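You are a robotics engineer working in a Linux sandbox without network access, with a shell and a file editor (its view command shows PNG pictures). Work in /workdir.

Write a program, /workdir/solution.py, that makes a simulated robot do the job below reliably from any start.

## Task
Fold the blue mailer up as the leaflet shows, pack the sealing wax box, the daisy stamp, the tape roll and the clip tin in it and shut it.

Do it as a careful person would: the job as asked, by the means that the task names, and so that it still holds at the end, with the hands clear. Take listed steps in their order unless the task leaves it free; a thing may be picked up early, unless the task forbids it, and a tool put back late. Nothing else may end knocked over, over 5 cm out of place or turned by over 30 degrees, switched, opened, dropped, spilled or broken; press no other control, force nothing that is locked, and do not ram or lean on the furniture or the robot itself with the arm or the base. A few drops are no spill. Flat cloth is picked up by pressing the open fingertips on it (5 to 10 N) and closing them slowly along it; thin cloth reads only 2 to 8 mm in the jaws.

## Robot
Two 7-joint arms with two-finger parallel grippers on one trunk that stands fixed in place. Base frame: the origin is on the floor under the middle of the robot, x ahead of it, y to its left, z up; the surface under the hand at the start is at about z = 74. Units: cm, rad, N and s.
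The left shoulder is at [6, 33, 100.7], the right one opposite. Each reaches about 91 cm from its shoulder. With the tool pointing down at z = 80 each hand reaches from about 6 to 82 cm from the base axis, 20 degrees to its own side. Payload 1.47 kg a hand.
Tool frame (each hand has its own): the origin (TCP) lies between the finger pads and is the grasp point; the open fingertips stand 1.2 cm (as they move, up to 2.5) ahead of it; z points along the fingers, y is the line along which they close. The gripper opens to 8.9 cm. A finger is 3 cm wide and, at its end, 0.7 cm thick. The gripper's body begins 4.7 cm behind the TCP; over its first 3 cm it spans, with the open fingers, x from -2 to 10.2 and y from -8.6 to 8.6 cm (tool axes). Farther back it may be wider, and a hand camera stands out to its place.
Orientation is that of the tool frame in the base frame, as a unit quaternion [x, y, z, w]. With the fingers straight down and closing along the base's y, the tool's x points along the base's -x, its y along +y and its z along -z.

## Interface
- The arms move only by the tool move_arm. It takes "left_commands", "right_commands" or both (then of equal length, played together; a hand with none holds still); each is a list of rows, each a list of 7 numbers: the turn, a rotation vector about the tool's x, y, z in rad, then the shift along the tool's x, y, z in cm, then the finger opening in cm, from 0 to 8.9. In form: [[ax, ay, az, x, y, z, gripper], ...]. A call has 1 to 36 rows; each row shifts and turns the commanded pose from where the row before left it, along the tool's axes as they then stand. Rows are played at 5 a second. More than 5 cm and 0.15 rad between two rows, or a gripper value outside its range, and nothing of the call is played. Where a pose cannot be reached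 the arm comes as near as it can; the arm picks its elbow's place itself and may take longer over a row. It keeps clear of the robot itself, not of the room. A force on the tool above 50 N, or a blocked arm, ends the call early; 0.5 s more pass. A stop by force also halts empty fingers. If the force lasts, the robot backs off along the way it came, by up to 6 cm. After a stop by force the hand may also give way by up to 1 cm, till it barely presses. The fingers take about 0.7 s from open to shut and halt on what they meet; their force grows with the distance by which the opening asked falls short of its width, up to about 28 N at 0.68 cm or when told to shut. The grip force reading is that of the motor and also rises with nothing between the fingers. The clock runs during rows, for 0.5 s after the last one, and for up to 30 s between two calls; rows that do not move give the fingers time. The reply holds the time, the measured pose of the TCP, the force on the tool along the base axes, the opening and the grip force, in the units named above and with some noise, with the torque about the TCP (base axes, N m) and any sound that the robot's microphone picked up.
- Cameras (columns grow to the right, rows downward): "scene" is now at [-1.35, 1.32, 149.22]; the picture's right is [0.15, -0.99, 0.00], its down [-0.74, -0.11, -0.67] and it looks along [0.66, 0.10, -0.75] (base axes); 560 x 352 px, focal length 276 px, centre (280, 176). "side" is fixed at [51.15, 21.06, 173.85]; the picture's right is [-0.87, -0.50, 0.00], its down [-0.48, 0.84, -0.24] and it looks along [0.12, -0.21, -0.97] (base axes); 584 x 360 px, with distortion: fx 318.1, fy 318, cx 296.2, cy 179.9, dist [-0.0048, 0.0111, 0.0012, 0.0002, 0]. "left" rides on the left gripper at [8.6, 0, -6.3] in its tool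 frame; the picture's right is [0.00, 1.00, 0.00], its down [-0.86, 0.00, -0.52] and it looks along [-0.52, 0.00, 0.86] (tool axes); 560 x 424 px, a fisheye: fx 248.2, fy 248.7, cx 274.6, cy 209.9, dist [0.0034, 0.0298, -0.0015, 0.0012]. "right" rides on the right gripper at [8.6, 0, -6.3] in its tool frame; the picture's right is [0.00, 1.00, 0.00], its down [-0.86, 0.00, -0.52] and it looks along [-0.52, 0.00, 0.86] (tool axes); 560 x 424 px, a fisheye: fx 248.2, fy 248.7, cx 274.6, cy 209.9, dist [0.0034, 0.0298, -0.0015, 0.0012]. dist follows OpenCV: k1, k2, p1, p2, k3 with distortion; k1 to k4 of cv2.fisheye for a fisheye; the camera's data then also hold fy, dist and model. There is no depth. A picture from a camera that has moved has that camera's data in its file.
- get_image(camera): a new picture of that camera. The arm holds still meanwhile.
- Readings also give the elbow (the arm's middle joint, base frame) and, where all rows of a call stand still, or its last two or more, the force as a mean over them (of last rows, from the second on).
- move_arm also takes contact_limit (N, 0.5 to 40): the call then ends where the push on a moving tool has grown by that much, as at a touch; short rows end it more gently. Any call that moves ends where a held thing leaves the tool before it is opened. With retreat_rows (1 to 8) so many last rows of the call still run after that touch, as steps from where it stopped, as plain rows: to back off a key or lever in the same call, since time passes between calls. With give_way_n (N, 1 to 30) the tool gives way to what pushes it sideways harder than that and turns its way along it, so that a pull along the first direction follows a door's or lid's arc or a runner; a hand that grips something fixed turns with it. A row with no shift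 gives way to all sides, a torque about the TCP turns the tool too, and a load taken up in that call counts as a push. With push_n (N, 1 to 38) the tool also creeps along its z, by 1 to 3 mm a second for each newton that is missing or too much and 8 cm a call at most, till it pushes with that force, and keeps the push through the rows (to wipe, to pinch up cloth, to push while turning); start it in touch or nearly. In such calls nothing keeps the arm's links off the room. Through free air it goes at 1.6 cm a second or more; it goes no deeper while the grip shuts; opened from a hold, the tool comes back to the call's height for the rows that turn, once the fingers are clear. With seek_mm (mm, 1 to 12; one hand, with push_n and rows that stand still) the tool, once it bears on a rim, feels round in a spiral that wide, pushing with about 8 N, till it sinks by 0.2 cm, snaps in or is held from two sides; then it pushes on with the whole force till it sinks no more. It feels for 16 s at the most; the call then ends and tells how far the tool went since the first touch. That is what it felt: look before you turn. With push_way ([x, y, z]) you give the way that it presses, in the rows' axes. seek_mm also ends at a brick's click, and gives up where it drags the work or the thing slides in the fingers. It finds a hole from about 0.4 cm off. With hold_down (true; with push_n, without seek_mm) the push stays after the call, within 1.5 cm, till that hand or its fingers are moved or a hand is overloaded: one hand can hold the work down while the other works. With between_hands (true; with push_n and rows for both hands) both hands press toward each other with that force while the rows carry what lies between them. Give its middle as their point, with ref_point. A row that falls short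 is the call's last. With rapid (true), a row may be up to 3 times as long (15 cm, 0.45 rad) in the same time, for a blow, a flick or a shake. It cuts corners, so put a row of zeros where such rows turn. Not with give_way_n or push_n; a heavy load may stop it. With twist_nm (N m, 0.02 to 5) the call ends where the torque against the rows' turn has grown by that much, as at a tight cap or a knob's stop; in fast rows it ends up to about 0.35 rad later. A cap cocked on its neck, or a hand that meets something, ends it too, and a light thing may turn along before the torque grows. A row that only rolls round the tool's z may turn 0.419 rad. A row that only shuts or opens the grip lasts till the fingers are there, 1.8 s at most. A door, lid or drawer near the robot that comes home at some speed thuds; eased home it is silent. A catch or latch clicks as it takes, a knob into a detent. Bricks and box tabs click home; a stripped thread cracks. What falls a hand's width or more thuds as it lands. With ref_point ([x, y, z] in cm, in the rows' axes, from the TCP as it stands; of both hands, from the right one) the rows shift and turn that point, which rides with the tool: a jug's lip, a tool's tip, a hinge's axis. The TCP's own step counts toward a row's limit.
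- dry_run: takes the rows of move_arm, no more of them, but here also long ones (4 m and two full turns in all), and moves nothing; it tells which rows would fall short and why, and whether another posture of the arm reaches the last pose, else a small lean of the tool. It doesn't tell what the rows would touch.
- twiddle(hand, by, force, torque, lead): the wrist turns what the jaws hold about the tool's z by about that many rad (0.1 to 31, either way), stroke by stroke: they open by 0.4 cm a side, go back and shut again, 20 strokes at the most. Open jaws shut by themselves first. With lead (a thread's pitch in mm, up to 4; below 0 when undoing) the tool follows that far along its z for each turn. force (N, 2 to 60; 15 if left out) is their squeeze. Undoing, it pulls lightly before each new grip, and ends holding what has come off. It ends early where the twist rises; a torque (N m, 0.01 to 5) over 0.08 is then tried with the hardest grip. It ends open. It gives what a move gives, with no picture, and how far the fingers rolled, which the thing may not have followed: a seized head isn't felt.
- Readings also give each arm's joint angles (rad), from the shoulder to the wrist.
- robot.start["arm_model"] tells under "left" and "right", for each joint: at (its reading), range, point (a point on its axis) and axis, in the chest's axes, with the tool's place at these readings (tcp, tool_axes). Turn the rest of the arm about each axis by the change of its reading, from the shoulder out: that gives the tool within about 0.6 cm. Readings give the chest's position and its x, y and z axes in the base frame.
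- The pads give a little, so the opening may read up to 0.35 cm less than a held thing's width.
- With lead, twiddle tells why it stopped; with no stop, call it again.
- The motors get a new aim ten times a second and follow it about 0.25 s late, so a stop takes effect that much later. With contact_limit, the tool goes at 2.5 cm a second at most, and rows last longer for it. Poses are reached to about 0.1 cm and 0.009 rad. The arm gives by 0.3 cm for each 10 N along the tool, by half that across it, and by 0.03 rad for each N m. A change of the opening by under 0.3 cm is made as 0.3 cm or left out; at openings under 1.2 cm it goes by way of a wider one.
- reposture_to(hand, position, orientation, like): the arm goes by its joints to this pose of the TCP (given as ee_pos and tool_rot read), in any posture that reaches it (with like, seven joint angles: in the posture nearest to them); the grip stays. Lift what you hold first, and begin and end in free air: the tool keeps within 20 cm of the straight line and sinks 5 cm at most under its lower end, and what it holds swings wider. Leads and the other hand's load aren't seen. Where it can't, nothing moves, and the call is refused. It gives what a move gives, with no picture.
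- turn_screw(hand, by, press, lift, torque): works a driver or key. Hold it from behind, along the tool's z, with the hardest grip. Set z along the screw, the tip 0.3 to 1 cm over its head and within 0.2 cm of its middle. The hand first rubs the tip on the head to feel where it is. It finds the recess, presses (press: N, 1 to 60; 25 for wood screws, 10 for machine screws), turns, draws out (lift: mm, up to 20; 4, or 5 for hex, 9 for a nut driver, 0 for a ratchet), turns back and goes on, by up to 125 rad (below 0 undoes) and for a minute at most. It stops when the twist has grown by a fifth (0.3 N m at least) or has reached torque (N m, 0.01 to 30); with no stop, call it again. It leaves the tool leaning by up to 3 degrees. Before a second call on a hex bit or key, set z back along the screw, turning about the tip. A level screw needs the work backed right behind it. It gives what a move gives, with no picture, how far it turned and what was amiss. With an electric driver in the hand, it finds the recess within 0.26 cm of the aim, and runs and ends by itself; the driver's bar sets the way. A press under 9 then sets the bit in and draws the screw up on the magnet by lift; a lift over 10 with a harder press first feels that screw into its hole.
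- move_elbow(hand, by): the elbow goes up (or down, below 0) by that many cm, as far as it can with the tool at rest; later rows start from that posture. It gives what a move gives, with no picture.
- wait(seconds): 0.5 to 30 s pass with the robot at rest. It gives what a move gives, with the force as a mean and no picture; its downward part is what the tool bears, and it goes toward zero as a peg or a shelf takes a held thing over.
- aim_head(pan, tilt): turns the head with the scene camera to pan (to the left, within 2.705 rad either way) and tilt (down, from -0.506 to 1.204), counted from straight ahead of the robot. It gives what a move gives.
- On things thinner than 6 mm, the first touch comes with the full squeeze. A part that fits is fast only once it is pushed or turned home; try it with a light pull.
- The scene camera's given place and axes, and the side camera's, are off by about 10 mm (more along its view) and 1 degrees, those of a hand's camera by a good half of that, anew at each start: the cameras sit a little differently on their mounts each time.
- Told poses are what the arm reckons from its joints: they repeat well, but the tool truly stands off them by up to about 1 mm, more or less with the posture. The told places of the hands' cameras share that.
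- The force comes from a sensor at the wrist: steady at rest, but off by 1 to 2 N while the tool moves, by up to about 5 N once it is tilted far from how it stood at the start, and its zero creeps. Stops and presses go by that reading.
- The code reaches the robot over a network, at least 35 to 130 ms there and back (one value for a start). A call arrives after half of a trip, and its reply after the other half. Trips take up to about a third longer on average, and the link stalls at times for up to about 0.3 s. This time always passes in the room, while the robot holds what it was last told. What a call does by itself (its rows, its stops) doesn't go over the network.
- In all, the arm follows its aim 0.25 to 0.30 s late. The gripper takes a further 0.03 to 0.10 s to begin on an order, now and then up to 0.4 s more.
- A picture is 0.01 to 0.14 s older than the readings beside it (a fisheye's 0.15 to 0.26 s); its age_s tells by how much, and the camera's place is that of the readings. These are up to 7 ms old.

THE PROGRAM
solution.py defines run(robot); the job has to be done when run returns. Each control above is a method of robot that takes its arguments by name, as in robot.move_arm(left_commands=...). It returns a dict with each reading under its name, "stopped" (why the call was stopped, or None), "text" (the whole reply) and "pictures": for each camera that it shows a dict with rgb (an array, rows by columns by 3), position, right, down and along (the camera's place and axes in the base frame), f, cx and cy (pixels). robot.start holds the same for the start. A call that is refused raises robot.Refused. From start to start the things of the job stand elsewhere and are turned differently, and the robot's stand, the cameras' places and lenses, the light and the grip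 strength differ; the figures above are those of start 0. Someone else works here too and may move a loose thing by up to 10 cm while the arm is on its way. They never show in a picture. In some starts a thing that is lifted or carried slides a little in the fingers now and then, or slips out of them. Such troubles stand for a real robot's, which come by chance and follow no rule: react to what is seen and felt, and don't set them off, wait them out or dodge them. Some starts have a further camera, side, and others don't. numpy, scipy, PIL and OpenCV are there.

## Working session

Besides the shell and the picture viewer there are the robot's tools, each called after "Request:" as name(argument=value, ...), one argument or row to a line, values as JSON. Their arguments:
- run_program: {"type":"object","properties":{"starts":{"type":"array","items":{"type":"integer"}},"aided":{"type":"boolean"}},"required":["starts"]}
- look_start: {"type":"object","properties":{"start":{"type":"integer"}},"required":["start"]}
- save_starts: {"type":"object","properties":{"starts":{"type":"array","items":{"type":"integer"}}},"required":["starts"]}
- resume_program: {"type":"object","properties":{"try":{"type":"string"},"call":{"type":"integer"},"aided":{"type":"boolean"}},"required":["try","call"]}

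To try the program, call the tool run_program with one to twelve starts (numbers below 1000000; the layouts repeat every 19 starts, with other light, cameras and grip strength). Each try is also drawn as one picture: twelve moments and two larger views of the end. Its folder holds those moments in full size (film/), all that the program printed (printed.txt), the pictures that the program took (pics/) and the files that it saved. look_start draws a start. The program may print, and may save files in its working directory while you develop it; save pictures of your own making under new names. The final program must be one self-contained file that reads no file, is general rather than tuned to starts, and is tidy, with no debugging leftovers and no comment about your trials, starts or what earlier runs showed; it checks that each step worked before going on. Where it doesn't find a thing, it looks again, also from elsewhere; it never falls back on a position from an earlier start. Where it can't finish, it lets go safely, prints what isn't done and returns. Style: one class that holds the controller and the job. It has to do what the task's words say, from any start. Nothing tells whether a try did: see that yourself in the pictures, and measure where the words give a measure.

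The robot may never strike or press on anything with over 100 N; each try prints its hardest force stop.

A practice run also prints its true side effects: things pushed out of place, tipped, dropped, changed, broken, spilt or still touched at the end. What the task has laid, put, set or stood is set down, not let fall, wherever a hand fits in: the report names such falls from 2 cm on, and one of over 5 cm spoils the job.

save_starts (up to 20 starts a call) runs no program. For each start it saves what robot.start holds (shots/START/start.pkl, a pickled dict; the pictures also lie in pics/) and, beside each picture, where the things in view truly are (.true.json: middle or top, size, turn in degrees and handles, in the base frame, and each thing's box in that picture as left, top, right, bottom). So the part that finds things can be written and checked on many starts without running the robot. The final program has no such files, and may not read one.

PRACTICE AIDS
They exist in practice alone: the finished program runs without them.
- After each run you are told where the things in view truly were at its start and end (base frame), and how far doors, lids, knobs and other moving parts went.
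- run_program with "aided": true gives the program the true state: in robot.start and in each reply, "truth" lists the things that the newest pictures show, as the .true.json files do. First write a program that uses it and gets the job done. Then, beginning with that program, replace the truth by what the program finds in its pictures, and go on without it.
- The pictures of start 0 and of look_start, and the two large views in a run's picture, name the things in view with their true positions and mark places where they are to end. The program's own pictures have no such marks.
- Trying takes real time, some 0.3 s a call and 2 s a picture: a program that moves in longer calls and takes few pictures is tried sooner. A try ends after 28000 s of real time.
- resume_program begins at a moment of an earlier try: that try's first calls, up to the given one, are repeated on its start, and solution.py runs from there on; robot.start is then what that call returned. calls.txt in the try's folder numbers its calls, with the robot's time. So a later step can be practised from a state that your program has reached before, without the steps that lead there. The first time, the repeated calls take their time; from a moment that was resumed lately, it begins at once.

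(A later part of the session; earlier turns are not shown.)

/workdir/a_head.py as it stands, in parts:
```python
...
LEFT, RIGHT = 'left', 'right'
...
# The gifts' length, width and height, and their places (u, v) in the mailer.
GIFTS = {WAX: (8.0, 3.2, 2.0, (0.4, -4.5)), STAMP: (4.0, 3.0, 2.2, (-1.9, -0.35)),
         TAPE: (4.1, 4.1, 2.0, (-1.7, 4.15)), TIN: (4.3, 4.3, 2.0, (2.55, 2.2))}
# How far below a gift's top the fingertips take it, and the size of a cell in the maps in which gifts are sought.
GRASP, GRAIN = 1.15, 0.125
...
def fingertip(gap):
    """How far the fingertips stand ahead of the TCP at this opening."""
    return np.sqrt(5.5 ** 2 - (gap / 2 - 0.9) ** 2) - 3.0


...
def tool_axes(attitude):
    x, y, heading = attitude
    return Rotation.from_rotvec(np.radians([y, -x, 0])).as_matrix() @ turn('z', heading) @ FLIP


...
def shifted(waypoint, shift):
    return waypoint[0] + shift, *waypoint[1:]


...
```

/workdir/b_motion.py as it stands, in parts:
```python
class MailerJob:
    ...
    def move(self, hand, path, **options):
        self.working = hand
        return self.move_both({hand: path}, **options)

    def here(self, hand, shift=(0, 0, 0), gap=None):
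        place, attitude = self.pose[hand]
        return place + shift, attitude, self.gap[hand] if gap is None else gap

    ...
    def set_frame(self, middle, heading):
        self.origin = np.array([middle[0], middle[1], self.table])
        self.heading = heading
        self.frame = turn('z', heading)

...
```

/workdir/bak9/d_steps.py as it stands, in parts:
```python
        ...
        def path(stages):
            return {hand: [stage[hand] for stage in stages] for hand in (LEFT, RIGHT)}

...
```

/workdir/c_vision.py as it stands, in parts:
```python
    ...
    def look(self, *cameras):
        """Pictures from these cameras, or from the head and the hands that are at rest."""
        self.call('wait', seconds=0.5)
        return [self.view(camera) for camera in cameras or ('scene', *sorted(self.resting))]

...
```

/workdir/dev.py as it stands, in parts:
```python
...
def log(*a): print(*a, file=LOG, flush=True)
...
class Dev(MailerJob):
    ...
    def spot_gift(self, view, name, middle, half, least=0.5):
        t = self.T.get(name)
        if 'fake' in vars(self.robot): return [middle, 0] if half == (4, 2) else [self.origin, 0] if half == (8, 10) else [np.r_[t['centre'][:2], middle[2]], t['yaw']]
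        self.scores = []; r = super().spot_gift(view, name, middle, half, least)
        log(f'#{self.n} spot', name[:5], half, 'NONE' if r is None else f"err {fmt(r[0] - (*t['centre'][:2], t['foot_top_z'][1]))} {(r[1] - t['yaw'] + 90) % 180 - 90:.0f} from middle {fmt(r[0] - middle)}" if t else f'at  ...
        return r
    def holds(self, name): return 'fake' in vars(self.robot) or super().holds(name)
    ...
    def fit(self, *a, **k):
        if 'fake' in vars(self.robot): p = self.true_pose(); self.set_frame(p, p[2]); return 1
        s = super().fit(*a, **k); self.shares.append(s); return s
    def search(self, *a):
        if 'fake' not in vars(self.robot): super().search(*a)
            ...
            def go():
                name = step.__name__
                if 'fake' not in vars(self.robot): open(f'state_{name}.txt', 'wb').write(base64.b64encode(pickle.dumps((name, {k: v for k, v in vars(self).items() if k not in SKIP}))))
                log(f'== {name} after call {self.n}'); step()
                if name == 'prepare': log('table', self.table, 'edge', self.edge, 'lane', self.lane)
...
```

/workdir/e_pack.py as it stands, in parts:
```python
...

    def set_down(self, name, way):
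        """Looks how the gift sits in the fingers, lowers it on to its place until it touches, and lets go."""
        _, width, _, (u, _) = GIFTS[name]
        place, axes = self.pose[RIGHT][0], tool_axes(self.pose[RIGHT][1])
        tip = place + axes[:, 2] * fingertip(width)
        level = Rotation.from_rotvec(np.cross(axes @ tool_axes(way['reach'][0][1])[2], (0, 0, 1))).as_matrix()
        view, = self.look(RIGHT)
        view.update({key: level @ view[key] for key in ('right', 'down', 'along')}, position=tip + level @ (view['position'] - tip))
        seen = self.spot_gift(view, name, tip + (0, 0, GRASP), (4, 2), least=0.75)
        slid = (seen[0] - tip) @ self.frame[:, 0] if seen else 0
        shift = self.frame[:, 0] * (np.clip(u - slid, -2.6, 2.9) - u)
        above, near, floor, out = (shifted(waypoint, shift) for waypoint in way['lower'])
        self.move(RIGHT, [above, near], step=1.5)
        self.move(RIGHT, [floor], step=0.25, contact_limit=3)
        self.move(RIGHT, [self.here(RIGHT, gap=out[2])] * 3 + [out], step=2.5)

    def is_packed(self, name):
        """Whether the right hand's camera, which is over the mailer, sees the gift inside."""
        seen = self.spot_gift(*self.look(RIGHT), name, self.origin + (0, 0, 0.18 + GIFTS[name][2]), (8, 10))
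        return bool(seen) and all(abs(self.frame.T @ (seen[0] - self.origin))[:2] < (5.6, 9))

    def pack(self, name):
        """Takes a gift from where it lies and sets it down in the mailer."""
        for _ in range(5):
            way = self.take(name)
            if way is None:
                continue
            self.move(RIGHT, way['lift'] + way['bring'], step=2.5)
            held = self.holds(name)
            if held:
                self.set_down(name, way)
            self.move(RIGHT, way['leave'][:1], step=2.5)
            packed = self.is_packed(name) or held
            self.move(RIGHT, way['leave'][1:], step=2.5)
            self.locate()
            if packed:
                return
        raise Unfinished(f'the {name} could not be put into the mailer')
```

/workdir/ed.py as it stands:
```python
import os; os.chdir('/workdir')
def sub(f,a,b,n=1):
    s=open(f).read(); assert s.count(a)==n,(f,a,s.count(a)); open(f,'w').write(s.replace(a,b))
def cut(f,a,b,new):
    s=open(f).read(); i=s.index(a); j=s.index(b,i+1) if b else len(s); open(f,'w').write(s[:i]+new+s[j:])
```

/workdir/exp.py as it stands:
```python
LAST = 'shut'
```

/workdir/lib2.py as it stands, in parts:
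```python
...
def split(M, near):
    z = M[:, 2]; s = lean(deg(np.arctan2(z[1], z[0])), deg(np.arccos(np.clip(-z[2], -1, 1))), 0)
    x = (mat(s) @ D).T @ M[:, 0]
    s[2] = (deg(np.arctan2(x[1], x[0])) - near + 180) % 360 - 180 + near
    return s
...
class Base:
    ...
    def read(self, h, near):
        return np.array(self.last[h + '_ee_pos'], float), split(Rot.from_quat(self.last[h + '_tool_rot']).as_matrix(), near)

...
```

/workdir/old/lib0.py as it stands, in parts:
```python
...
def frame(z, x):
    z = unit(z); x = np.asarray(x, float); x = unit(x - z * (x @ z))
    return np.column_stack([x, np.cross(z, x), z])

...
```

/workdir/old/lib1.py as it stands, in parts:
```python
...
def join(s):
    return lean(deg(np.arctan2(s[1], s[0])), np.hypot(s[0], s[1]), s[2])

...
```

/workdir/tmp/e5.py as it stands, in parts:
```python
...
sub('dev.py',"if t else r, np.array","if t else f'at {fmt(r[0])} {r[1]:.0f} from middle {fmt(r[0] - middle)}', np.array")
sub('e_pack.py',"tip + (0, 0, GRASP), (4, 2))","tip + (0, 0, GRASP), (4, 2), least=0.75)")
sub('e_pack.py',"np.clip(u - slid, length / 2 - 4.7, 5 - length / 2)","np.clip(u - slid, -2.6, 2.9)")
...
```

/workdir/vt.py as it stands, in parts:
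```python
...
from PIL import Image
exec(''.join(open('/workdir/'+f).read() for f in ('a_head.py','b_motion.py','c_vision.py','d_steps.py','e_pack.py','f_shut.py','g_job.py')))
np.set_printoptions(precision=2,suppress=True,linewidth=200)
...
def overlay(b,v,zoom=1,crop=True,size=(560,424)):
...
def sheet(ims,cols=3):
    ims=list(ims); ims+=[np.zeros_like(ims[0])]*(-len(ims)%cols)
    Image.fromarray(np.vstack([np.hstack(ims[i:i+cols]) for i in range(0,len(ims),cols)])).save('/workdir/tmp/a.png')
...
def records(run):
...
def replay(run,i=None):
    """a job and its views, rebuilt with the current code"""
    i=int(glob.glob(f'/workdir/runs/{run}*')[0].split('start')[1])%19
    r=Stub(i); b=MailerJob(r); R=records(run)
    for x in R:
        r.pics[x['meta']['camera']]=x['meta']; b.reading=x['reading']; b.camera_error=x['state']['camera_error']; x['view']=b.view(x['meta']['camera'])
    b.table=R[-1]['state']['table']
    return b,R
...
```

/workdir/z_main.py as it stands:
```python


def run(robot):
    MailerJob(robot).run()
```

```bash
cd /workdir; mkdir -p bak11; cp [a-g]_*.py z_main.py dev.py exp.py bak11/; PYTHONPATH=. python3 - <<'E'
from ed import *
sub('a_head.py', "(-1.9, -0.35)", "(-2.1, -0.35)")
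sub('a_head.py', "(-1.7, 4.15)", "(-2.1, 4.15)")
cut('e_pack.py', "    def set_down(self, name, way):", "    def is_packed", '''    def slippage(self, name, way):
        """How far toward the lid the gift has slid in the fingers, as far as that stands out from the camera's error."""
        place, axes = self.pose[RIGHT][0], tool_axes(self.pose[RIGHT][1])
        tip = place + axes[:, 2] * fingertip(GIFTS[name][1])
        level = Rotation.from_rotvec(np.cross(axes @ tool_axes(way['reach'][0][1])[2], (0, 0, 1))).as_matrix()
        view, = self.look(RIGHT)
        view.update({key: level @ view[key] for key in ('right', 'down', 'along')}, position=tip + level @ (view['position'] - tip))
        seen = self.spot_gift(view, name, tip + (0, 0, GRASP), (4, 2), least=0.75)
        off = (seen[0] - tip) @ self.frame[:, 0] if seen else 0
        return off - np.clip(off, -0.7, 0.3)

    def set_down(self, name, way):
        """Lowers the gift on to its place, or further out if it meets a neighbour, and lets go. Returns whether it was still held."""
        u = GIFTS[name][3][0]
        wanted = np.clip(u - self.slippage(name, way), -2.6, 2.9)
        for aim in (wanted, np.clip(wanted + 0.7 * np.sign(u), -2.6, 3.3)):
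            above, near, floor, out = (shifted(waypoint, self.frame[:, 0] * (aim - u)) for waypoint in way['lower'])
            self.move(RIGHT, [above, near], step=1.5)
            self.move(RIGHT, [floor], step=0.25, contact_limit=3)
            if self.pose[RIGHT][0][2] < floor[0][2] + 1.9:
                break
        held = self.holds(name)
        self.move(RIGHT, [self.here(RIGHT, gap=out[2])] * 3 + [out], step=2.5)
        return held

''')
sub('e_pack.py', '''            held = self.holds(name)
            if held:
                self.set_down(name, way)
            self.move(RIGHT, way['leave'][:1], step=2.5)
            packed = self.is_packed(name) or held
''', '''            placed = self.holds(name) and self.set_down(name, way)
            self.move(RIGHT, way['leave'][:1], step=2.5)
            packed = self.is_packed(name) or placed
''')
E
grep -h "set_down" runs/062_start*/log.txt | awk 'NR%3==2' | sed 's/.*R\[\([^]]*\)\].*g\(.*\) |.*/\1 \2/' | sort -k4,4 | awk '{printf "%s/%s ", $3, $4} END {print ""}'
```

```text
1.4/2.99 1.5/2.99 1.7/3.0 1.4/3.0 1.4/3.0 1.4/3.0 1.4/3.0 1.3/3.0 1.4/3.0 1.5/3.0 1.3/3.01 1.4/3.01 1.1/3.08 1.1/3.11 2.9/3.11 1.0/3.12 1.0/3.12 1.0/3.12 1.5/3.12 1.1/3.13 1.0/3.16 1.1/3.16 1.0/3.17 0.9/3.17 1.5/4.0 1.6/4.01 1.7/4.03 1.7/4.07 1.6/4.07 1.6/4.08 1.6/4.12 1.7/4.16 1.6/4.16 1.7/4.16 1.6/4.19 1.6/4.2 1.0/4.27 1.1/4.28 0.9/4.28 1.0/4.28 1.1/4.28 1.1/4.28 3.2/4.29 1.1/4.29 1.1/4.29 1.0/4.32 1.1/4.32 1.0/4.32 
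```

```bash
cd /workdir; grep -l "set_down: R\[[^]]* 2.9\]" runs/062_start*/log.txt; f=$(grep -l "set_down: R\[[^]]* 2.9\]" runs/062_start*/log.txt | head -1); grep -B12 -A10 "set_down: R\[[^]]* 2.9\]" $f | cut -c1-170; ls $(dirname $f)/pics | grep right.png | tail -28 | tr '\n' ' '
```

```text
runs/062_start103/log.txt
#198 locate [56.6 16.5 -0.7] [0.9] {} t=408
== pack_gifts after call 198
#199 seek_gifts ready r [-0.2 0.5 0.8 1.4 -0.3 1.4 -2.6] off 0.0 cost [0.0 0.0 0.0 0.0 0.0 0.0 0.0 0.4 0.4] 
#201 spot seali (22, 26) at [71.3 -6.5 76.4] 2 from middle [5.3 4.4 0.0] [0.84 0.84 0.84 0.84] None
#202 take ready r [0.1 0.8 0.5 1.2 -0.5 1.0 -2.5] off 0.0 cost [0.0 0.0 0.0 0.0 0.0 0.0 0.0 0.1 0.4] 
#203 take: R[14.9 -22.8 6.5] F[0.2 0.1 -0.2] g5.56 |  
#205 spot seali (4, 4) at [71.6 -6.5 76.4] 0 from middle [0.3 0.1 0.0] [0.95 0.95 0.95 0.95] None
#206 take: R[14.9 -22.7 1.5] F[0.3 0.4 0.2] g5.56 |  
#207 take: R[15.0 -22.8 1.2] F[0.2 0.5 0.1] g3.11 |  
#208 pack: R[0.5 -4.5 8.6] F[0.2 0.1 -0.7] g3.11 |  
#210 spot seali (4, 2) NONE [0.56 0.56 0.56] None
#211 set_down: R[0.4 -4.4 3.3] F[-0.1 0.2 -0.7] g3.11 |  
#212 set_down: R[0.5 -4.4 2.9] F[0.1 0.3 -0.5] g3.11 |  
   !! stopped in row 4 (right hand): the force on the tool changed by as much as was asked; the commanded pose now lies on the row's line, as far along as the tool got []
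#213 set_down: R[0.3 -4.5 8.7] F[0.2 0.3 -0.3] g3.73 |  
#214 pack: R[-0.1 -0.0 16.4] F[0.1 0.2 0.4] g5.99 |  
#216 spot seali (8, 10) at [57.4 12.1 76.2] 0 from middle [0.8 -4.5 0.0] [0.84 0.84 0.84 0.84] None
#217 pack: R[-4.2 -22.0 17.4] F[0.3 0.3 -0.2] g5.99 |  
#220 locate [56.9 17.3 0.3] [0.95] {} t=445
#221 seek_gifts ready r [-0.2 0.5 0.7 1.4 -0.3 1.3 -2.6] off 0.0 cost [0.0 0.0 0.0 0.0 0.0 0.0 0.0 0.1 0.4] 
#223 spot daisy (22, 26) at [61.7 -15.3 76.6] 88 from middle [-4.3 -4.4 0.0] [0.96 0.33 0.16 0.  ] None
#224 take ready r [0.2 0.5 0.2 1.5 -0.3 1.2 -1.0] off 0.0 cost [39.3 1.5 0.0 0.0 1.1 0.0 0.0 0.5 7.2] 
#225 take: R[4.6 -32.7 6.7] F[0.4 0.4 -0.5] g5.4 |  
124_right.png 128_right.png 137_right.png 146_right.png 160_right.png 231_right.png 234_right.png 238_right.png 244_right.png 250_right.png 257_right.png 261_right.png 266_right.png 273_right.png 280_right.png 284_right.png 289_right.png 296_right.png 303_right.png 307_right.png 312_right.png 319_right.png 328_right.png 341_right.png 354_right.png 365_right.png 379_right.png 397_right.png 
```

```bash
cd /workdir; sed -n '/pack_gifts/,/fold_lid_wings/p' runs/062_start103/log.txt | grep -E "locate|spot" | cut -c1-150; python3 - <<'E'
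from PIL import Image, ImageDraw
d='runs/062_start103/pics/'
fs=['238','244','250','266','273','319']
M=Image.new('RGB',(560*3,424*2))
for i,f in enumerate(fs):
    im=Image.open(d+f+'_right.png').convert('RGB').rotate(180); ImageDraw.Draw(im).text((5,5),f,fill=(255,255,0)); M.paste(im,((i%3)*560,(i//3)*424))
M.save('tmp/a.png')
E
```

```text
#201 spot seali (22, 26) at [71.3 -6.5 76.4] 2 from middle [5.3 4.4 0.0] [0.84 0.84 0.84 0.84] None
#205 spot seali (4, 4) at [71.6 -6.5 76.4] 0 from middle [0.3 0.1 0.0] [0.95 0.95 0.95 0.95] None
#210 spot seali (4, 2) NONE [0.56 0.56 0.56] None
#216 spot seali (8, 10) at [57.4 12.1 76.2] 0 from middle [0.8 -4.5 0.0] [0.84 0.84 0.84 0.84] None
#220 locate [56.9 17.3 0.3] [0.95] {} t=445
#223 spot daisy (22, 26) at [61.7 -15.3 76.6] 88 from middle [-4.3 -4.4 0.0] [0.96 0.33 0.16 0.  ] None
#227 spot daisy (4, 4) at [61.8 -15.3 76.6] 84 from middle [0.2 -0.0 0.0] [0.79 0.24] None
#232 spot daisy (4, 2) at [54.5 16.9 84.0] 3 from middle [-0.5 -0.0 0.0] [0.91] None
#238 spot daisy (8, 10) at [55.4 17.0 76.4] -2 from middle [-1.5 -0.3 0.0] [1.  0.1] None
#242 locate [56.9 17.3 0.3] [0.94] {} t=481
#245 spot tape  (22, 26) at [61.2 -7.3 76.4] -2 from middle [-4.8 3.6 0.0] [0.93] None
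#249 spot tape  (4, 4) at [61.2 -7.3 76.4] 0 from middle [0.0 -0.0 0.0] [0.92 0.92 0.92 0.92] None
#254 spot tape  (4, 2) at [55.5 21.5 83.8] -3 from middle [0.4 0.1 0.0] [0.95 0.82 0.95 0.95] None
#260 spot tape  (8, 10) at [54.9 21.7 76.2] 3 from middle [-1.9 4.4 0.0] [0.88] None
#264 locate [56.9 17.3 0.3] [0.95] {} t=513
#267 spot clip  (22, 26) at [72.7 -14.5 76.4] -3 from middle [6.7 -3.6 0.0] [0.96] None
#271 spot clip  (4, 4) at [72.8 -14.4 76.4] 3 from middle [0.1 0.1 0.0] [0.98 0.98 0.98 0.98] None
#276 spot clip  (4, 2) at [59.2 19.5 83.8] -3 from middle [-0.2 -0.0 0.0] [1.   1.   0.99] None
#282 spot clip  (8, 10) at [59.6 19.5 76.2] 0 from middle [2.8 2.2 0.0] [1. 1.] None
#286 locate [56.9 17.3 0.3] [0.95] {} t=551
#291 locate [56.8 17.3 -0.2] [0.9] {} t=557
```

View /workdir/tmp/a.png

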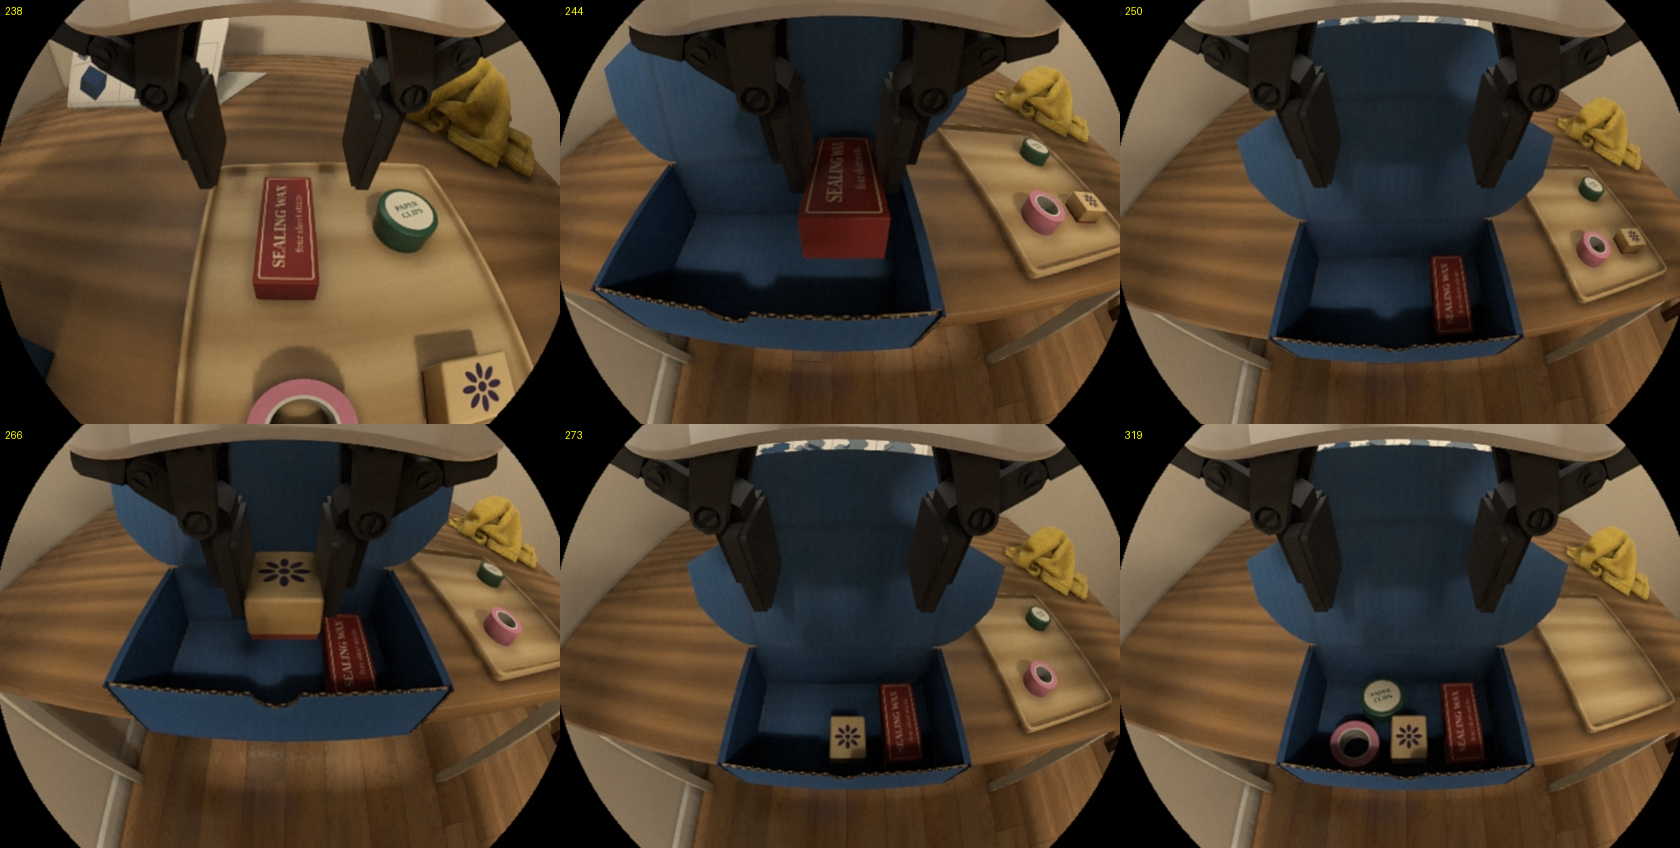

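```bash
cd /workdir; cat vt.py; for d in runs/062_start1*; do echo $d $(sed -n '/make_left_side/,/fold_lid_wings/p' $d/log.txt | grep " locate" | sed 's/#[0-9]* locate//; s/{}.*//' | sed -n '2,4p;8p'); done; sed -n '/make_left_side/,/pack_gifts/p' runs/062_start103/log.txt | tail -12 | cut -c1-150
```

```text
"""offline vision stub"""
import sys,pickle,json,glob,time,os
sys.path.insert(0,'/workdir')
import cam
from PIL import Image
exec(''.join(open('/workdir/'+f).read() for f in ('a_head.py','b_motion.py','c_vision.py','d_steps.py','e_pack.py','f_shut.py','g_job.py')))
np.set_printoptions(precision=2,suppress=True,linewidth=200)
class Stub:
    def __init__(s,i=0): s.start=pickle.load(open(f'/workdir/shots/{i}/start.pkl','rb')); s.pics=dict(s.start['pictures'])
    def get_image(s,camera): return {'pictures':{camera:s.pics[camera]}}
def truth(i):
    T={}
    for f in glob.glob(f'/workdir/shots/{i}/pics/*.true.json'):
        d=json.load(open(f)); T.update({t['name']:t for t in (d if isinstance(d,list) else d['things'])})
    return T
def loadpic(f):
    c=cam.load(f); return {k:(np.array(v) if isinstance(v,list) else v) for k,v in c.items()}
def overlay(b,v,zoom=1,crop=True,size=(560,424)):
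    im=(255*(v['rgb']/255)**.7).astype(np.uint8); im[~v['open']]//=2
    px=b.project(v,b.rims()[0])[0]
    lo,hi=px.min(0)-12,px.max(0)+12
    z=min(size[0]/(hi-lo)[0],size[1]/(hi-lo)[1]) if crop else 1
    if not crop: lo=np.zeros(2)
    im=cv2.warpAffine(im,np.array([[z,0,-z*lo[0]],[0,z,-z*lo[1]]]),size,flags=cv2.INTER_CUBIC)
    for rim in np.split(np.rint(16*(px-lo)*z).astype(np.int32),np.cumsum(RIM_SIZES)[:-1]): cv2.polylines(im,[rim],True,(255,255,0),1,cv2.LINE_AA,4)
    return im
def sheet(ims,cols=3):
    ims=list(ims); ims+=[np.zeros_like(ims[0])]*(-len(ims)%cols)
    Image.fromarray(np.vstack([np.hstack(ims[i:i+cols]) for i in range(0,len(ims),cols)])).save('/workdir/tmp/a.png')
import base64
def records(run):
    d=glob.glob(f'/workdir/runs/{run}*')[0]; R=[pickle.loads(base64.b64decode(l)) for l in open(d+'/views.txt','rb')]
    files=sorted(glob.glob(d+'/pics/*.png'),key=lambda f:int(os.path.basename(f).split('_')[0])); k=0
    for r in R:
        while True:
            f=files[k]; k+=1
            if f.endswith(r['meta']['camera']+'.png'):
                rgb=np.array(Image.open(f).convert('RGB'))
                if int(rgb.sum())==r['sum']: break
        r['meta']['rgb']=rgb; r['file']=f
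    return R
def replay(run,i=None):
    """a job and its views, rebuilt with the current code"""
    i=int(glob.glob(f'/workdir/runs/{run}*')[0].split('start')[1])%19
    r=Stub(i); b=MailerJob(r); R=records(run)
    for x in R:
        r.pics[x['meta']['camera']]=x['meta']; b.reading=x['reading']; b.camera_error=x['state']['camera_error']; x['view']=b.view(x['meta']['camera'])
    b.table=R[-1]['state']['table']
    return b,R
NAMES={'front wall':'front','back wall':'back','tuck flap':'tuck'}
def tangles(T): return {NAMES.get(n[12:],n[12:].replace('outer ','')):t['now'] for n,t in T.items() if 'now' in t}
def tpose(T): m=T['blue mailer']; return np.array([*m['centre'][:2],(m['yaw']+180)%360-90])
runs/062_start100 [58.0 13.5 -0.2] [0.93] [56.7 15.1 -1.2] [0.87] [56.8 14.8 -0.1] [0.94] [56.7 14.8 -1.0] [0.88]
runs/062_start101 [55.9 8.2 0.3] [0.87] [54.3 14.6 -1.2] [0.89] [54.3 14.4 -0.5] [0.88] [54.2 14.5 -1.1] [0.86]
runs/062_start102 [56.0 1.0 -0.2] [0.96] [54.4 6.9 -0.8] [0.94] [54.3 6.7 -0.3] [0.93] [54.3 6.6 -0.7] [0.92]
runs/062_start103 [58.3 15.6 -0.0] [0.94] [56.6 16.5 -0.7] [0.9] [56.9 17.3 0.3] [0.95] [56.8 17.3 -0.2] [0.9]
runs/062_start104 [56.0 9.8 0.0] [0.96] [55.6 15.0 -0.4] [0.92] [55.6 14.8 0.3] [0.94] [55.6 14.8 -0.2] [0.9]
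runs/062_start105 [55.9 16.2 -0.2] [0.93] [55.1 17.5 -0.0] [0.92] [55.2 17.5 0.5] [0.96] [55.1 17.5 0.0] [0.92]
runs/062_start106 [55.9 8.3 0.3] [0.97] [54.3 14.6 -0.4] [0.92] [54.4 14.6 -0.0] [0.94] [54.3 14.6 -0.3] [0.92]
runs/062_start107 [55.8 10.8 -0.2] [0.95] [54.3 15.0 -0.2] [0.91] [54.3 14.7 0.3] [0.95] [54.3 14.7 -0.0] [0.92]
runs/062_start108 [55.9 3.9 0.1] [0.95] [54.2 10.0 -0.5] [0.93] [54.2 9.7 -0.1] [0.94] [54.2 9.7 -0.4] [0.91]
runs/062_start109 [55.9 19.1 0.1] [0.97] [54.3 20.2 -0.6] [0.95] [54.3 20.1 0.1] [0.97] [54.3 20.1 -0.5] [0.92]
runs/062_start110 [58.2 15.8 -0.0] [0.94] [56.8 17.0 -0.6] [0.92] [57.0 17.0 0.1] [0.95] [56.9 17.0 -0.5] [0.99]
runs/062_start111 [56.0 10.0 -0.1] [0.94] [54.2 15.1 -0.7] [0.9] [54.2 15.1 -0.3] [0.94] [54.2 15.1 -0.8] [0.89]
#183 roll_over: L[2.3 8.6 3.1] F[-1.9 -0.6 -0.4] g0.68 |  
   !! stopped in row 5 (left hand): the held thing left the tool; the commanded pose is now the measured one []
#184 roll_over: L[2.4 8.5 3.2] F[-7.3 -3.4 4.3] g0.72 R[-1.3 -9.2 2.6] F[6.1 3.1 -0.2] g0.68 |  
#185 roll_over: L[2.8 8.4 2.4] F[-4.5 -3.0 13.1] g0.72 |  
   !! heard: click, click []
#186 roll_over: L[2.6 8.8 2.9] F[0.2 0.1 -0.4] g1.31 |  
#187 release_side: L[-0.4 9.8 14.9] F[-0.1 -0.2 0.0] g2.52 |  
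#191 locate [58.3 15.6 -0.0] [0.94] {} t=402
#192 carry: R[-1.7 -9.1 2.6] F[0.0 0.2 0.0] g0.65 |  
#193 release_side: R[-0.5 -9.8 15.0] F[0.0 0.3 -0.3] g2.56 |  
#198 locate [56.6 16.5 -0.7] [0.9] {} t=408
== pack_gifts after call 198
```

```bash
cd /workdir; cat > tmp/m1.py <<'E'
exec(open('/workdir/vt.py').read())
b,R=replay('062_start103')
ims=[]
for x in R:
    n=int(os.path.basename(x['file']).split('_')[0])
    if 229<=n<=254 and x['meta']['camera']!='left':
        st=x['state']; b.angles=dict(st['angles']); b.camera_error=dict(st['camera_error']); b.set_frame((56.6,16.5),-0.7)
        ims.append(overlay(b,x['view'],crop=False) if x['meta']['camera']=='right' else overlay(b,x['view']))
        s=b.fit([x['view']])
        print(n,x['n'],x['meta']['camera'],b.origin,round(b.heading,1),round(s,2),{k:round(v) for k,v in b.angles.items() if 'lid' in k or k=='tuck'})
sheet(ims)
E
python3 tmp/m1.py; sed -n '198,214p' runs/062_start103/calls.txt | cut -c1-200
```

```text
229 196 scene [56.55 16.54 74.03] -0.7 0.98 {'lid': -9}
231 198 right [56.58 16.51 74.03] -0.9 0.87 {'lid': -9}
234 201 right [56.77 16.58 74.03] -0.9 0.88 {'lid': -9}
238 205 right [56.6  16.5  74.03] -0.7 0.0 {'lid': -9}
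244 210 right [56.74 17.2  74.03] 0.2 0.85 {'lid': -9}
250 216 right [56.79 17.27 74.03] 0.1 0.94 {'lid': -9}
253 219 scene [56.71 17.33 74.03] -0.3 0.99 {'lid': -9}
198 408.5 s get_image
199 413.9 s reposture_to
200 415.0 s wait
201 415.1 s get_image
202 419.1 s reposture_to
203 421.7 s move_arm
204 422.8 s wait
205 422.9 s get_image
206 425.6 s move_arm
207 427.2 s move_arm
208 432.4 s move_arm
209 433.5 s wait
210 433.6 s get_image
211 435.3 s move_arm
212 436.7 s move_arm
213 438.8 s move_arm
214 440.3 s move_arm
```

View /workdir/tmp/a.png

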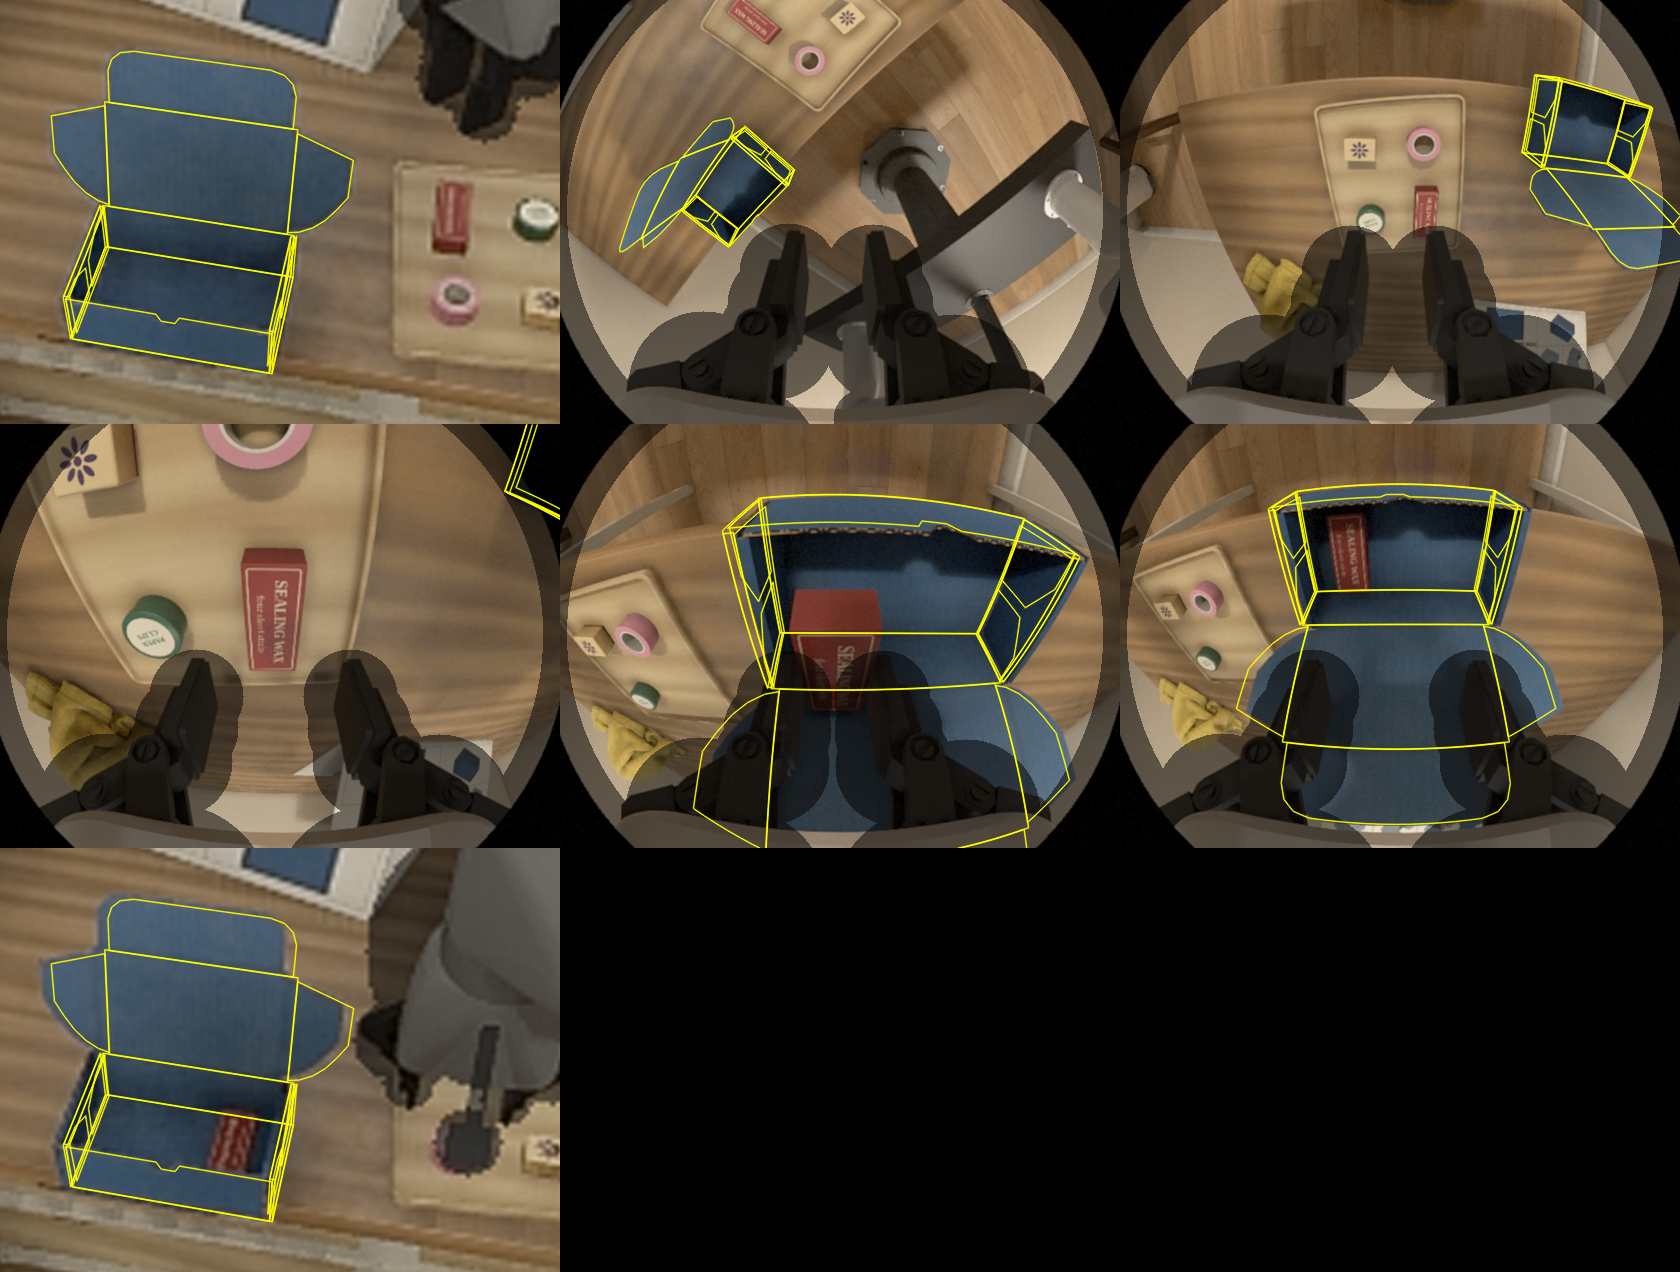

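```bash
cd /workdir; cat > tmp/m2.py <<'E'
exec(open('/workdir/vt.py').read())
from PIL import ImageDraw
import re
ims=[]
for s in range(100,112):
    run=f'062_start{s}'
    n=int(re.search(r'#(\d+) spot seali \(4, 2\)',open(f'runs/{run}/log.txt').read())[1])
    x=[r for r in records(run) if r['n']==n][0]
    im=Image.fromarray(x['meta']['rgb']).rotate(180).crop((170,70,400,320)).resize((414,450)).point(lambda v:int(255*(v/255)**.7))
    ImageDraw.Draw(im).text((5,5),str(s),fill=(255,255,0)); ims.append(np.array(im))
sheet(ims,4)
E
python3 tmp/m2.py
```

```text
(no output)
```

View /workdir/tmp/a.png

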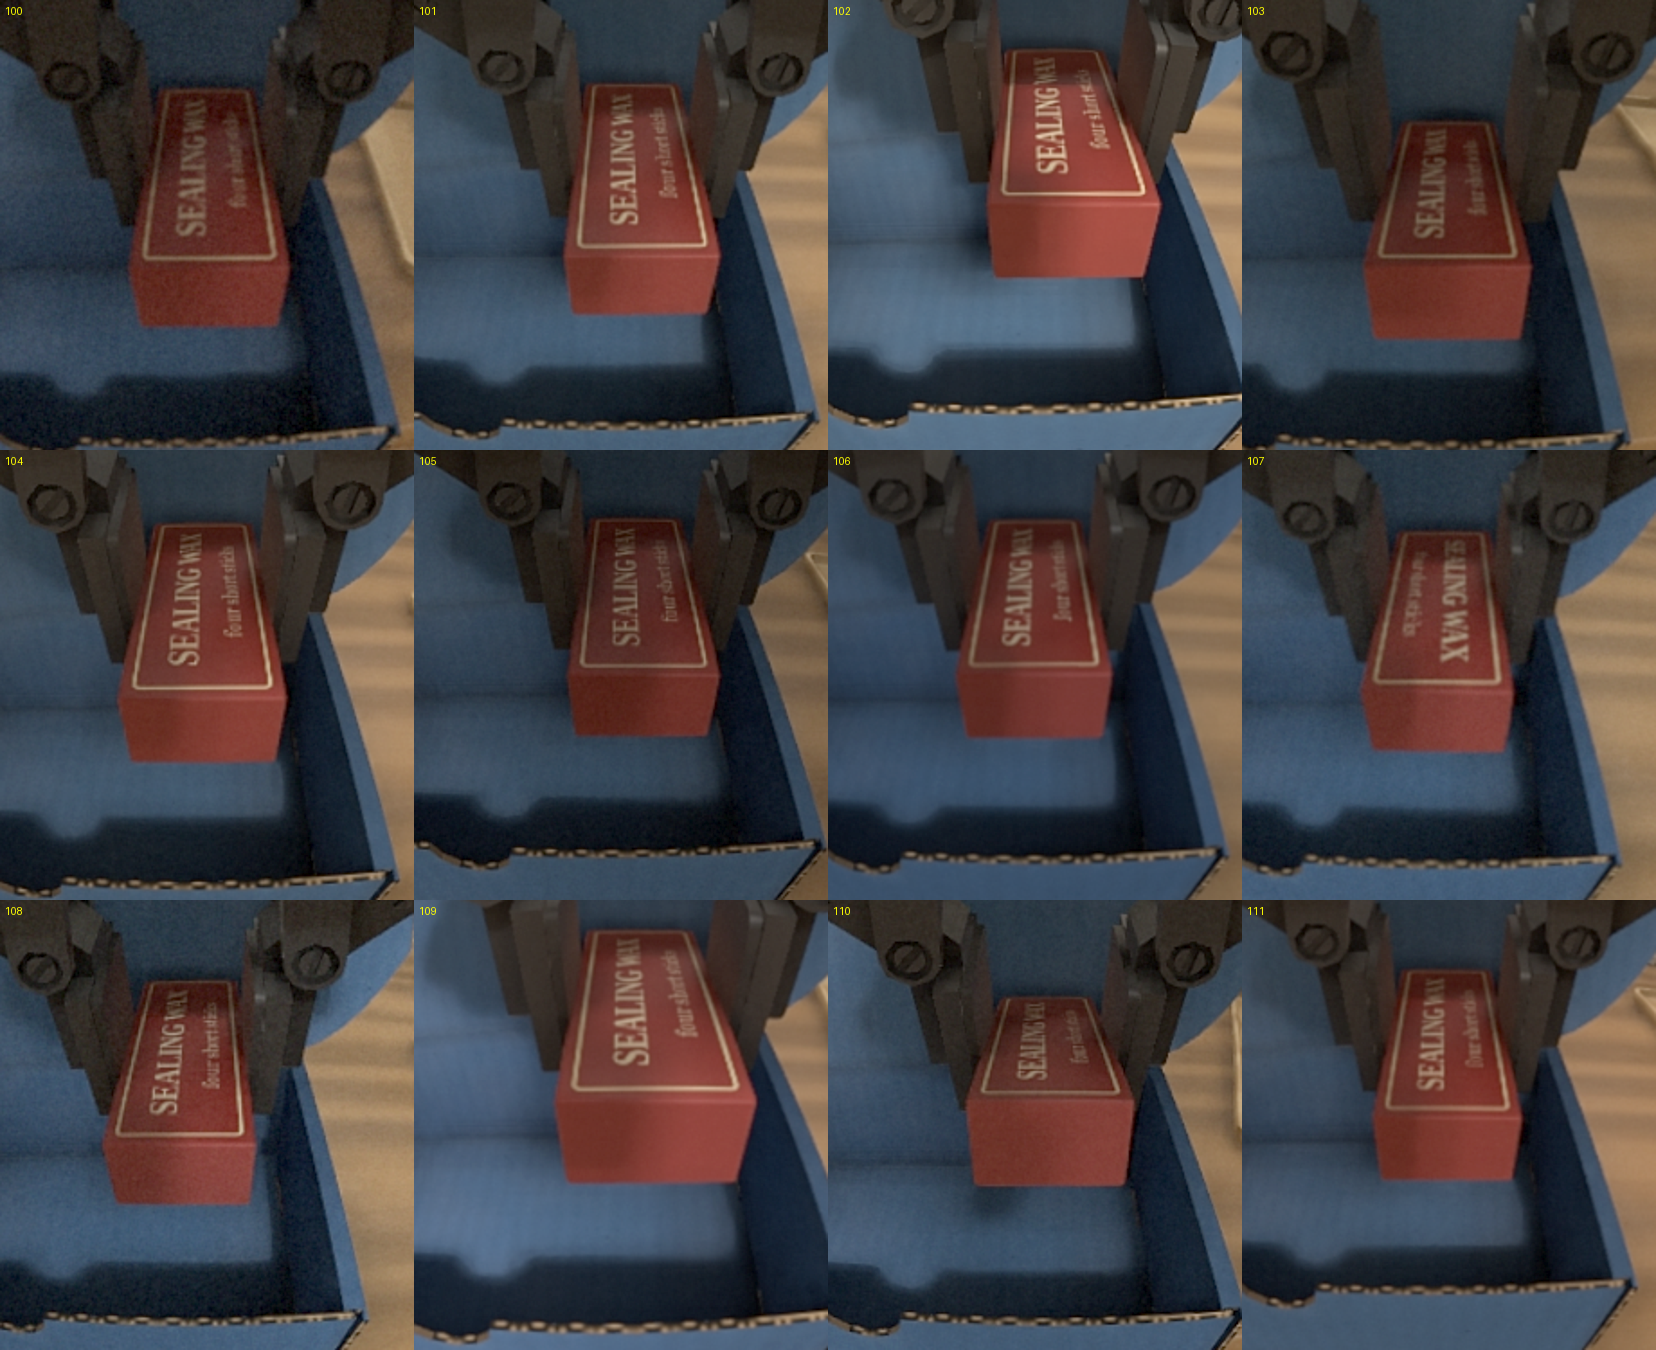

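```bash
cd /workdir; grep -A1 -h "^#[0-9]* pack:" runs/0[3-6]*/log.txt | grep '!!' | cut -c1-150 | sort | uniq -c; grep -l "set_down" runs/*/log.txt | wc -l; grep -h "pack: R.*tool\[" runs/0[3-6]*/log.txt | grep -o "<[^>]*tool[^>]*>" | awk '{print $NF}' | sort | uniq -c | sort -k2 | tr '\n' ' '
cat > tmp/m3.py <<'E'
exec(open('/workdir/vt.py').read())
import re
for s in range(100,112):
    run=f'062_start{s}'
    ns=[int(n) for n in re.findall(r'#(\d+) spot \w+ +\(4, 2\)',open(f'runs/{run}/log.txt').read())]
    b,R=replay(run); out=[]
    for x in R:
        if x['n'] in ns:
            st=x['state']; b.angles=dict(st['angles']); b.camera_error=dict(st['camera_error']); b.set_frame(st['origin'],st['heading'])
            sh=b.fit([x['view']]); out.append(f"{np.r_[(b.origin-st['origin'])[:2],b.heading-st['heading']].round(1)} {sh:.2f}")
    print(s,' | '.join(out))
E
python3 tmp/m3.py
```

```text
      2    !! heard: thud, thud []
      1    !! right hand out of reach, approached as far as the arm can: row 22 (row 22: the arm would meet the robot's body; short by 2.3 cm and 0.0 rad) ['[
      1    !! stopped in row 3 (right hand): the force on the tool changed by as much as was asked; the commanded pose now lies on the row's line, as far alon
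      3    !! stopped in row 7 (right hand): the force on the tool changed by as much as was asked; the commanded pose now lies on the row's line, as far alon
     14    !! stopped in row 8 (right hand): the force on the tool changed by as much as was asked; the commanded pose now lies on the row's line, as far alon
      1    !! stopped in row 8 (right hand): the held thing left the tool; the commanded pose is now the measured one []
37
     89 t0>       1 t10>       8 t1>       1 t4>       1 t7>       5 t8>       4 t9> 100 [-0.   0.1  0.4] 0.91 | [-0.1  0.1 -0.5] 0.99 | [-0.1  0.1 -0.5] 0.96 | [-0.1  0.1 -0.4] 0.90
101 [-0.2  0.1  0.2] 0.89 | [-0.2  0.2 -0.3] 1.00 | [-0.2  0.3 -0.3] 0.96 | [-0.2  0.3 -0.2] 0.92
102 [-0.1  0.1  0.5] 0.92 | [-0.1  0.  -0.1] 1.00 | [-0.1  0.1  0. ] 0.95 | [-0.1  0.   0.1] 0.93
103 [0.1 0.7 0.9] 0.83 | [-0.  -0.1 -0.1] 0.93 | [-0.1 -0.1 -0.3] 0.97 | [-0.1  0.  -0.1] 0.84
104 [-0.1  0.1  0.2] 0.99 | [-0.1  0.1 -0.3] 1.00 | [-0.2  0.1 -0.2] 0.97 | [-0.2  0.1 -0.2] 0.94
105 [-0.1 -0.   0.3] 0.97 | [-0.1  0.  -0.3] 1.00 | [-0.2  0.  -0.1] 0.94 | [-0.1  0.1 -0.1] 0.97
106 [-0.2 -0.1  0.2] 0.86 | [-0.2 -0.1 -0. ] 1.00 | [-0.2 -0.1  0.1] 0.93 | [-0.3 -0.1  0.2] 0.89
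107 [-0.   0.1  0.1] 0.91 | [-0.   0.1 -0.2] 1.00 | [-0.   0.1 -0.2] 0.94 | [-0.   0.1 -0.2] 0.94
108 [-0.1  0.1  0.3] 0.92 | [ 0.   0.1 -0. ] 1.00 | [ 0.   0.1 -0. ] 0.99 | [-0.1  0.1  0. ] 0.98
109 [-0.1 -0.   0.4] 0.89 | [-0.1  0.1 -0.3] 0.97 | [-0.2  0.  -0.2] 0.90 | [-0.2  0.1 -0.3] 0.68
110 [-0.   0.   0.2] 0.93 | [-0.1  0.1 -0.2] 1.00 | [0.  0.1 0.4] 0.95 | [-0.   0.1  0.5] 0.92
111 [-0.  -0.1  0.6] 0.76 | [-0.1 -0.  -0.1] 0.90 | [-0.1 -0.1  0. ] 0.87 | [-0.1  0.1 -0.3] 0.75
```

```bash
cd /workdir; for f in runs/0[3-6]*/log.txt; do grep -A1 "^#[0-9]* pack:" $f | grep -q -E "thud|left the tool" && { echo "=== $f"; grep -B5 -A8 -E "heard: thud" $f | cut -c1-200 | head -40; grep -A1 "^#[0-9]* pack:" $f | grep -B1 "left the tool" | cut -c1-200; }; done
```

```text
=== runs/043_start12/log.txt
gift daisy stamp [67.8, -12.3, 75.5] 75.0 0
#134 pack ready r [0.8 1.0 -0.7 1.0 0.4 1.4 -1.1] off 0.1 cost [0.0 0.0 0.0 0.0 0.0 0.0 0.0 2.6 0.3] 
#135 pack: R[13.4 -21.0 1.8] F[0.3 -0.3 -0.2] g5.44 | [3.5 -2.7 0.1] y10 t0 Rlid wing -2, lid -20
#136 pack: R[13.4 -21.0 1.6] F[0.4 -0.1 0.3] g3.0 | [3.5 -2.7 0.1] y10 t0 
#137 pack: R[-1.9 -0.4 2.9] F[0.0 0.0 -0.1] g3.0 |  
   !! heard: thud, thud []
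#138 pack: R[-1.9 -0.3 1.2] F[0.2 0.4 0.5] g3.0 |  
   !! stopped in row 8 (right hand): the force on the tool changed by as much as was asked; the commanded pose now lies on the row's line, as far along as the tool got []
#139 pack: R[-2.0 -0.4 13.4] F[0.1 0.3 -0.3] g3.48 |  
#140 locate [57.5  5.9 74. ] 11.0 tilt 0 clock 327.2
gifts [('seali', '[0.0 -4.1 1.2]', -182, 0), ('daisy', '[6.6 -19.8 1.5]', 64, 0), ('tape ', '[4.0 -27.5 1.4]', 71, 0), ('clip ', '[-3.8 -16.4 1.4]', 86, 0)]
gift tape roll [66.7, -20.3, 75.4] 82.0 0
#144 pack ready r [0.4 0.5 -0.2 1.8 -0.0 0.7 -2.5] off 0.0 cost [0.0 0.0 0.0 0.0 0.0 0.0 0.0 0.1 0.3] 
#145 pack: R[3.9 -27.5 1.7] F[0.1 -0.1 0.0] g6.48 |  
=== runs/044_start12/log.txt
plans [(np.float64(5.6), 75, 12), (np.float64(22.8), 255, 12), (np.float64(12.1), 75, 24), (np.float64(22.5), 255, 24)]
#134 pack ready r [0.6 0.9 -0.3 0.9 0.1 1.5 -1.0] off 0.0 cost [13.2 1.5 0.0 0.0 1.1 0.0 0.0 2.0 3.4] 
#135 pack: R[13.5 -21.0 1.9] F[0.5 -0.3 -0.2] g5.44 | [0.0 0.0 0.1] y0 t0 
#136 pack: R[13.4 -21.0 1.6] F[0.4 -0.2 -0.2] g3.0 | [0.0 0.0 0.1] y0 t0 
#137 pack: R[-1.9 -0.4 2.8] F[0.0 0.2 -0.1] g3.0 | [-7.5 26.1 -70.3] y-94 t20 
   !! heard: thud, thud []
#138 pack: R[-1.9 -0.4 1.2] F[0.1 -0.0 0.8] g3.0 | [-8.1 20.0 -68.4] y-101 t80 
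   !! stopped in row 8 (right hand): the force on the tool changed by as much as was asked; the commanded pose now lies on the row's line, as far along as the tool got []
#139 pack: R[-4.0 -22.0 17.3] F[-0.1 0.3 -0.4] g3.48 | [-8.1 20.0 -68.4] y-101 t80 
#140 locate [45.6 28.4 74. ] 260.0 tilt 80 clock 333.3
gifts [('seali', '[-0.7 -27.2 -73.0]', -282, 180), ('daisy', '[18.8 10.0 1.1]', -439, 0), ('tape ', '[44.3 29.2 1.4]', -178, 0), ('clip ', '[36.7 18.0 1.4]', -163, 0)]
gift tape roll [66.7, -20.3, 75.4] 82.0 0
plans [(np.float64(92.2), 90, 12), (np.float64(89.5), 135, 12), (np.float64(48.4), 180, 12), (np.float64(34.8), 225, 12), (np.float64(35.9), 270, 12), (np.float64(93.8), 90, 24), (np.float64(93.5), 13
#144 pack ready r [-0.1 0.5 0.4 1.7 -0.0 0.8 2.6] off 0.0 cost [30.3 1.5 1.7 0.0 1.0 0.0 1.1 0.5 8.6] 
=== runs/062_start110/log.txt
#254 pack: R[5.6 -29.1 4.9] F[0.8 0.7 -0.1] |  
   !! stopped in row 8 (right hand): the held thing left the tool; the commanded pose is now the measured one []
```

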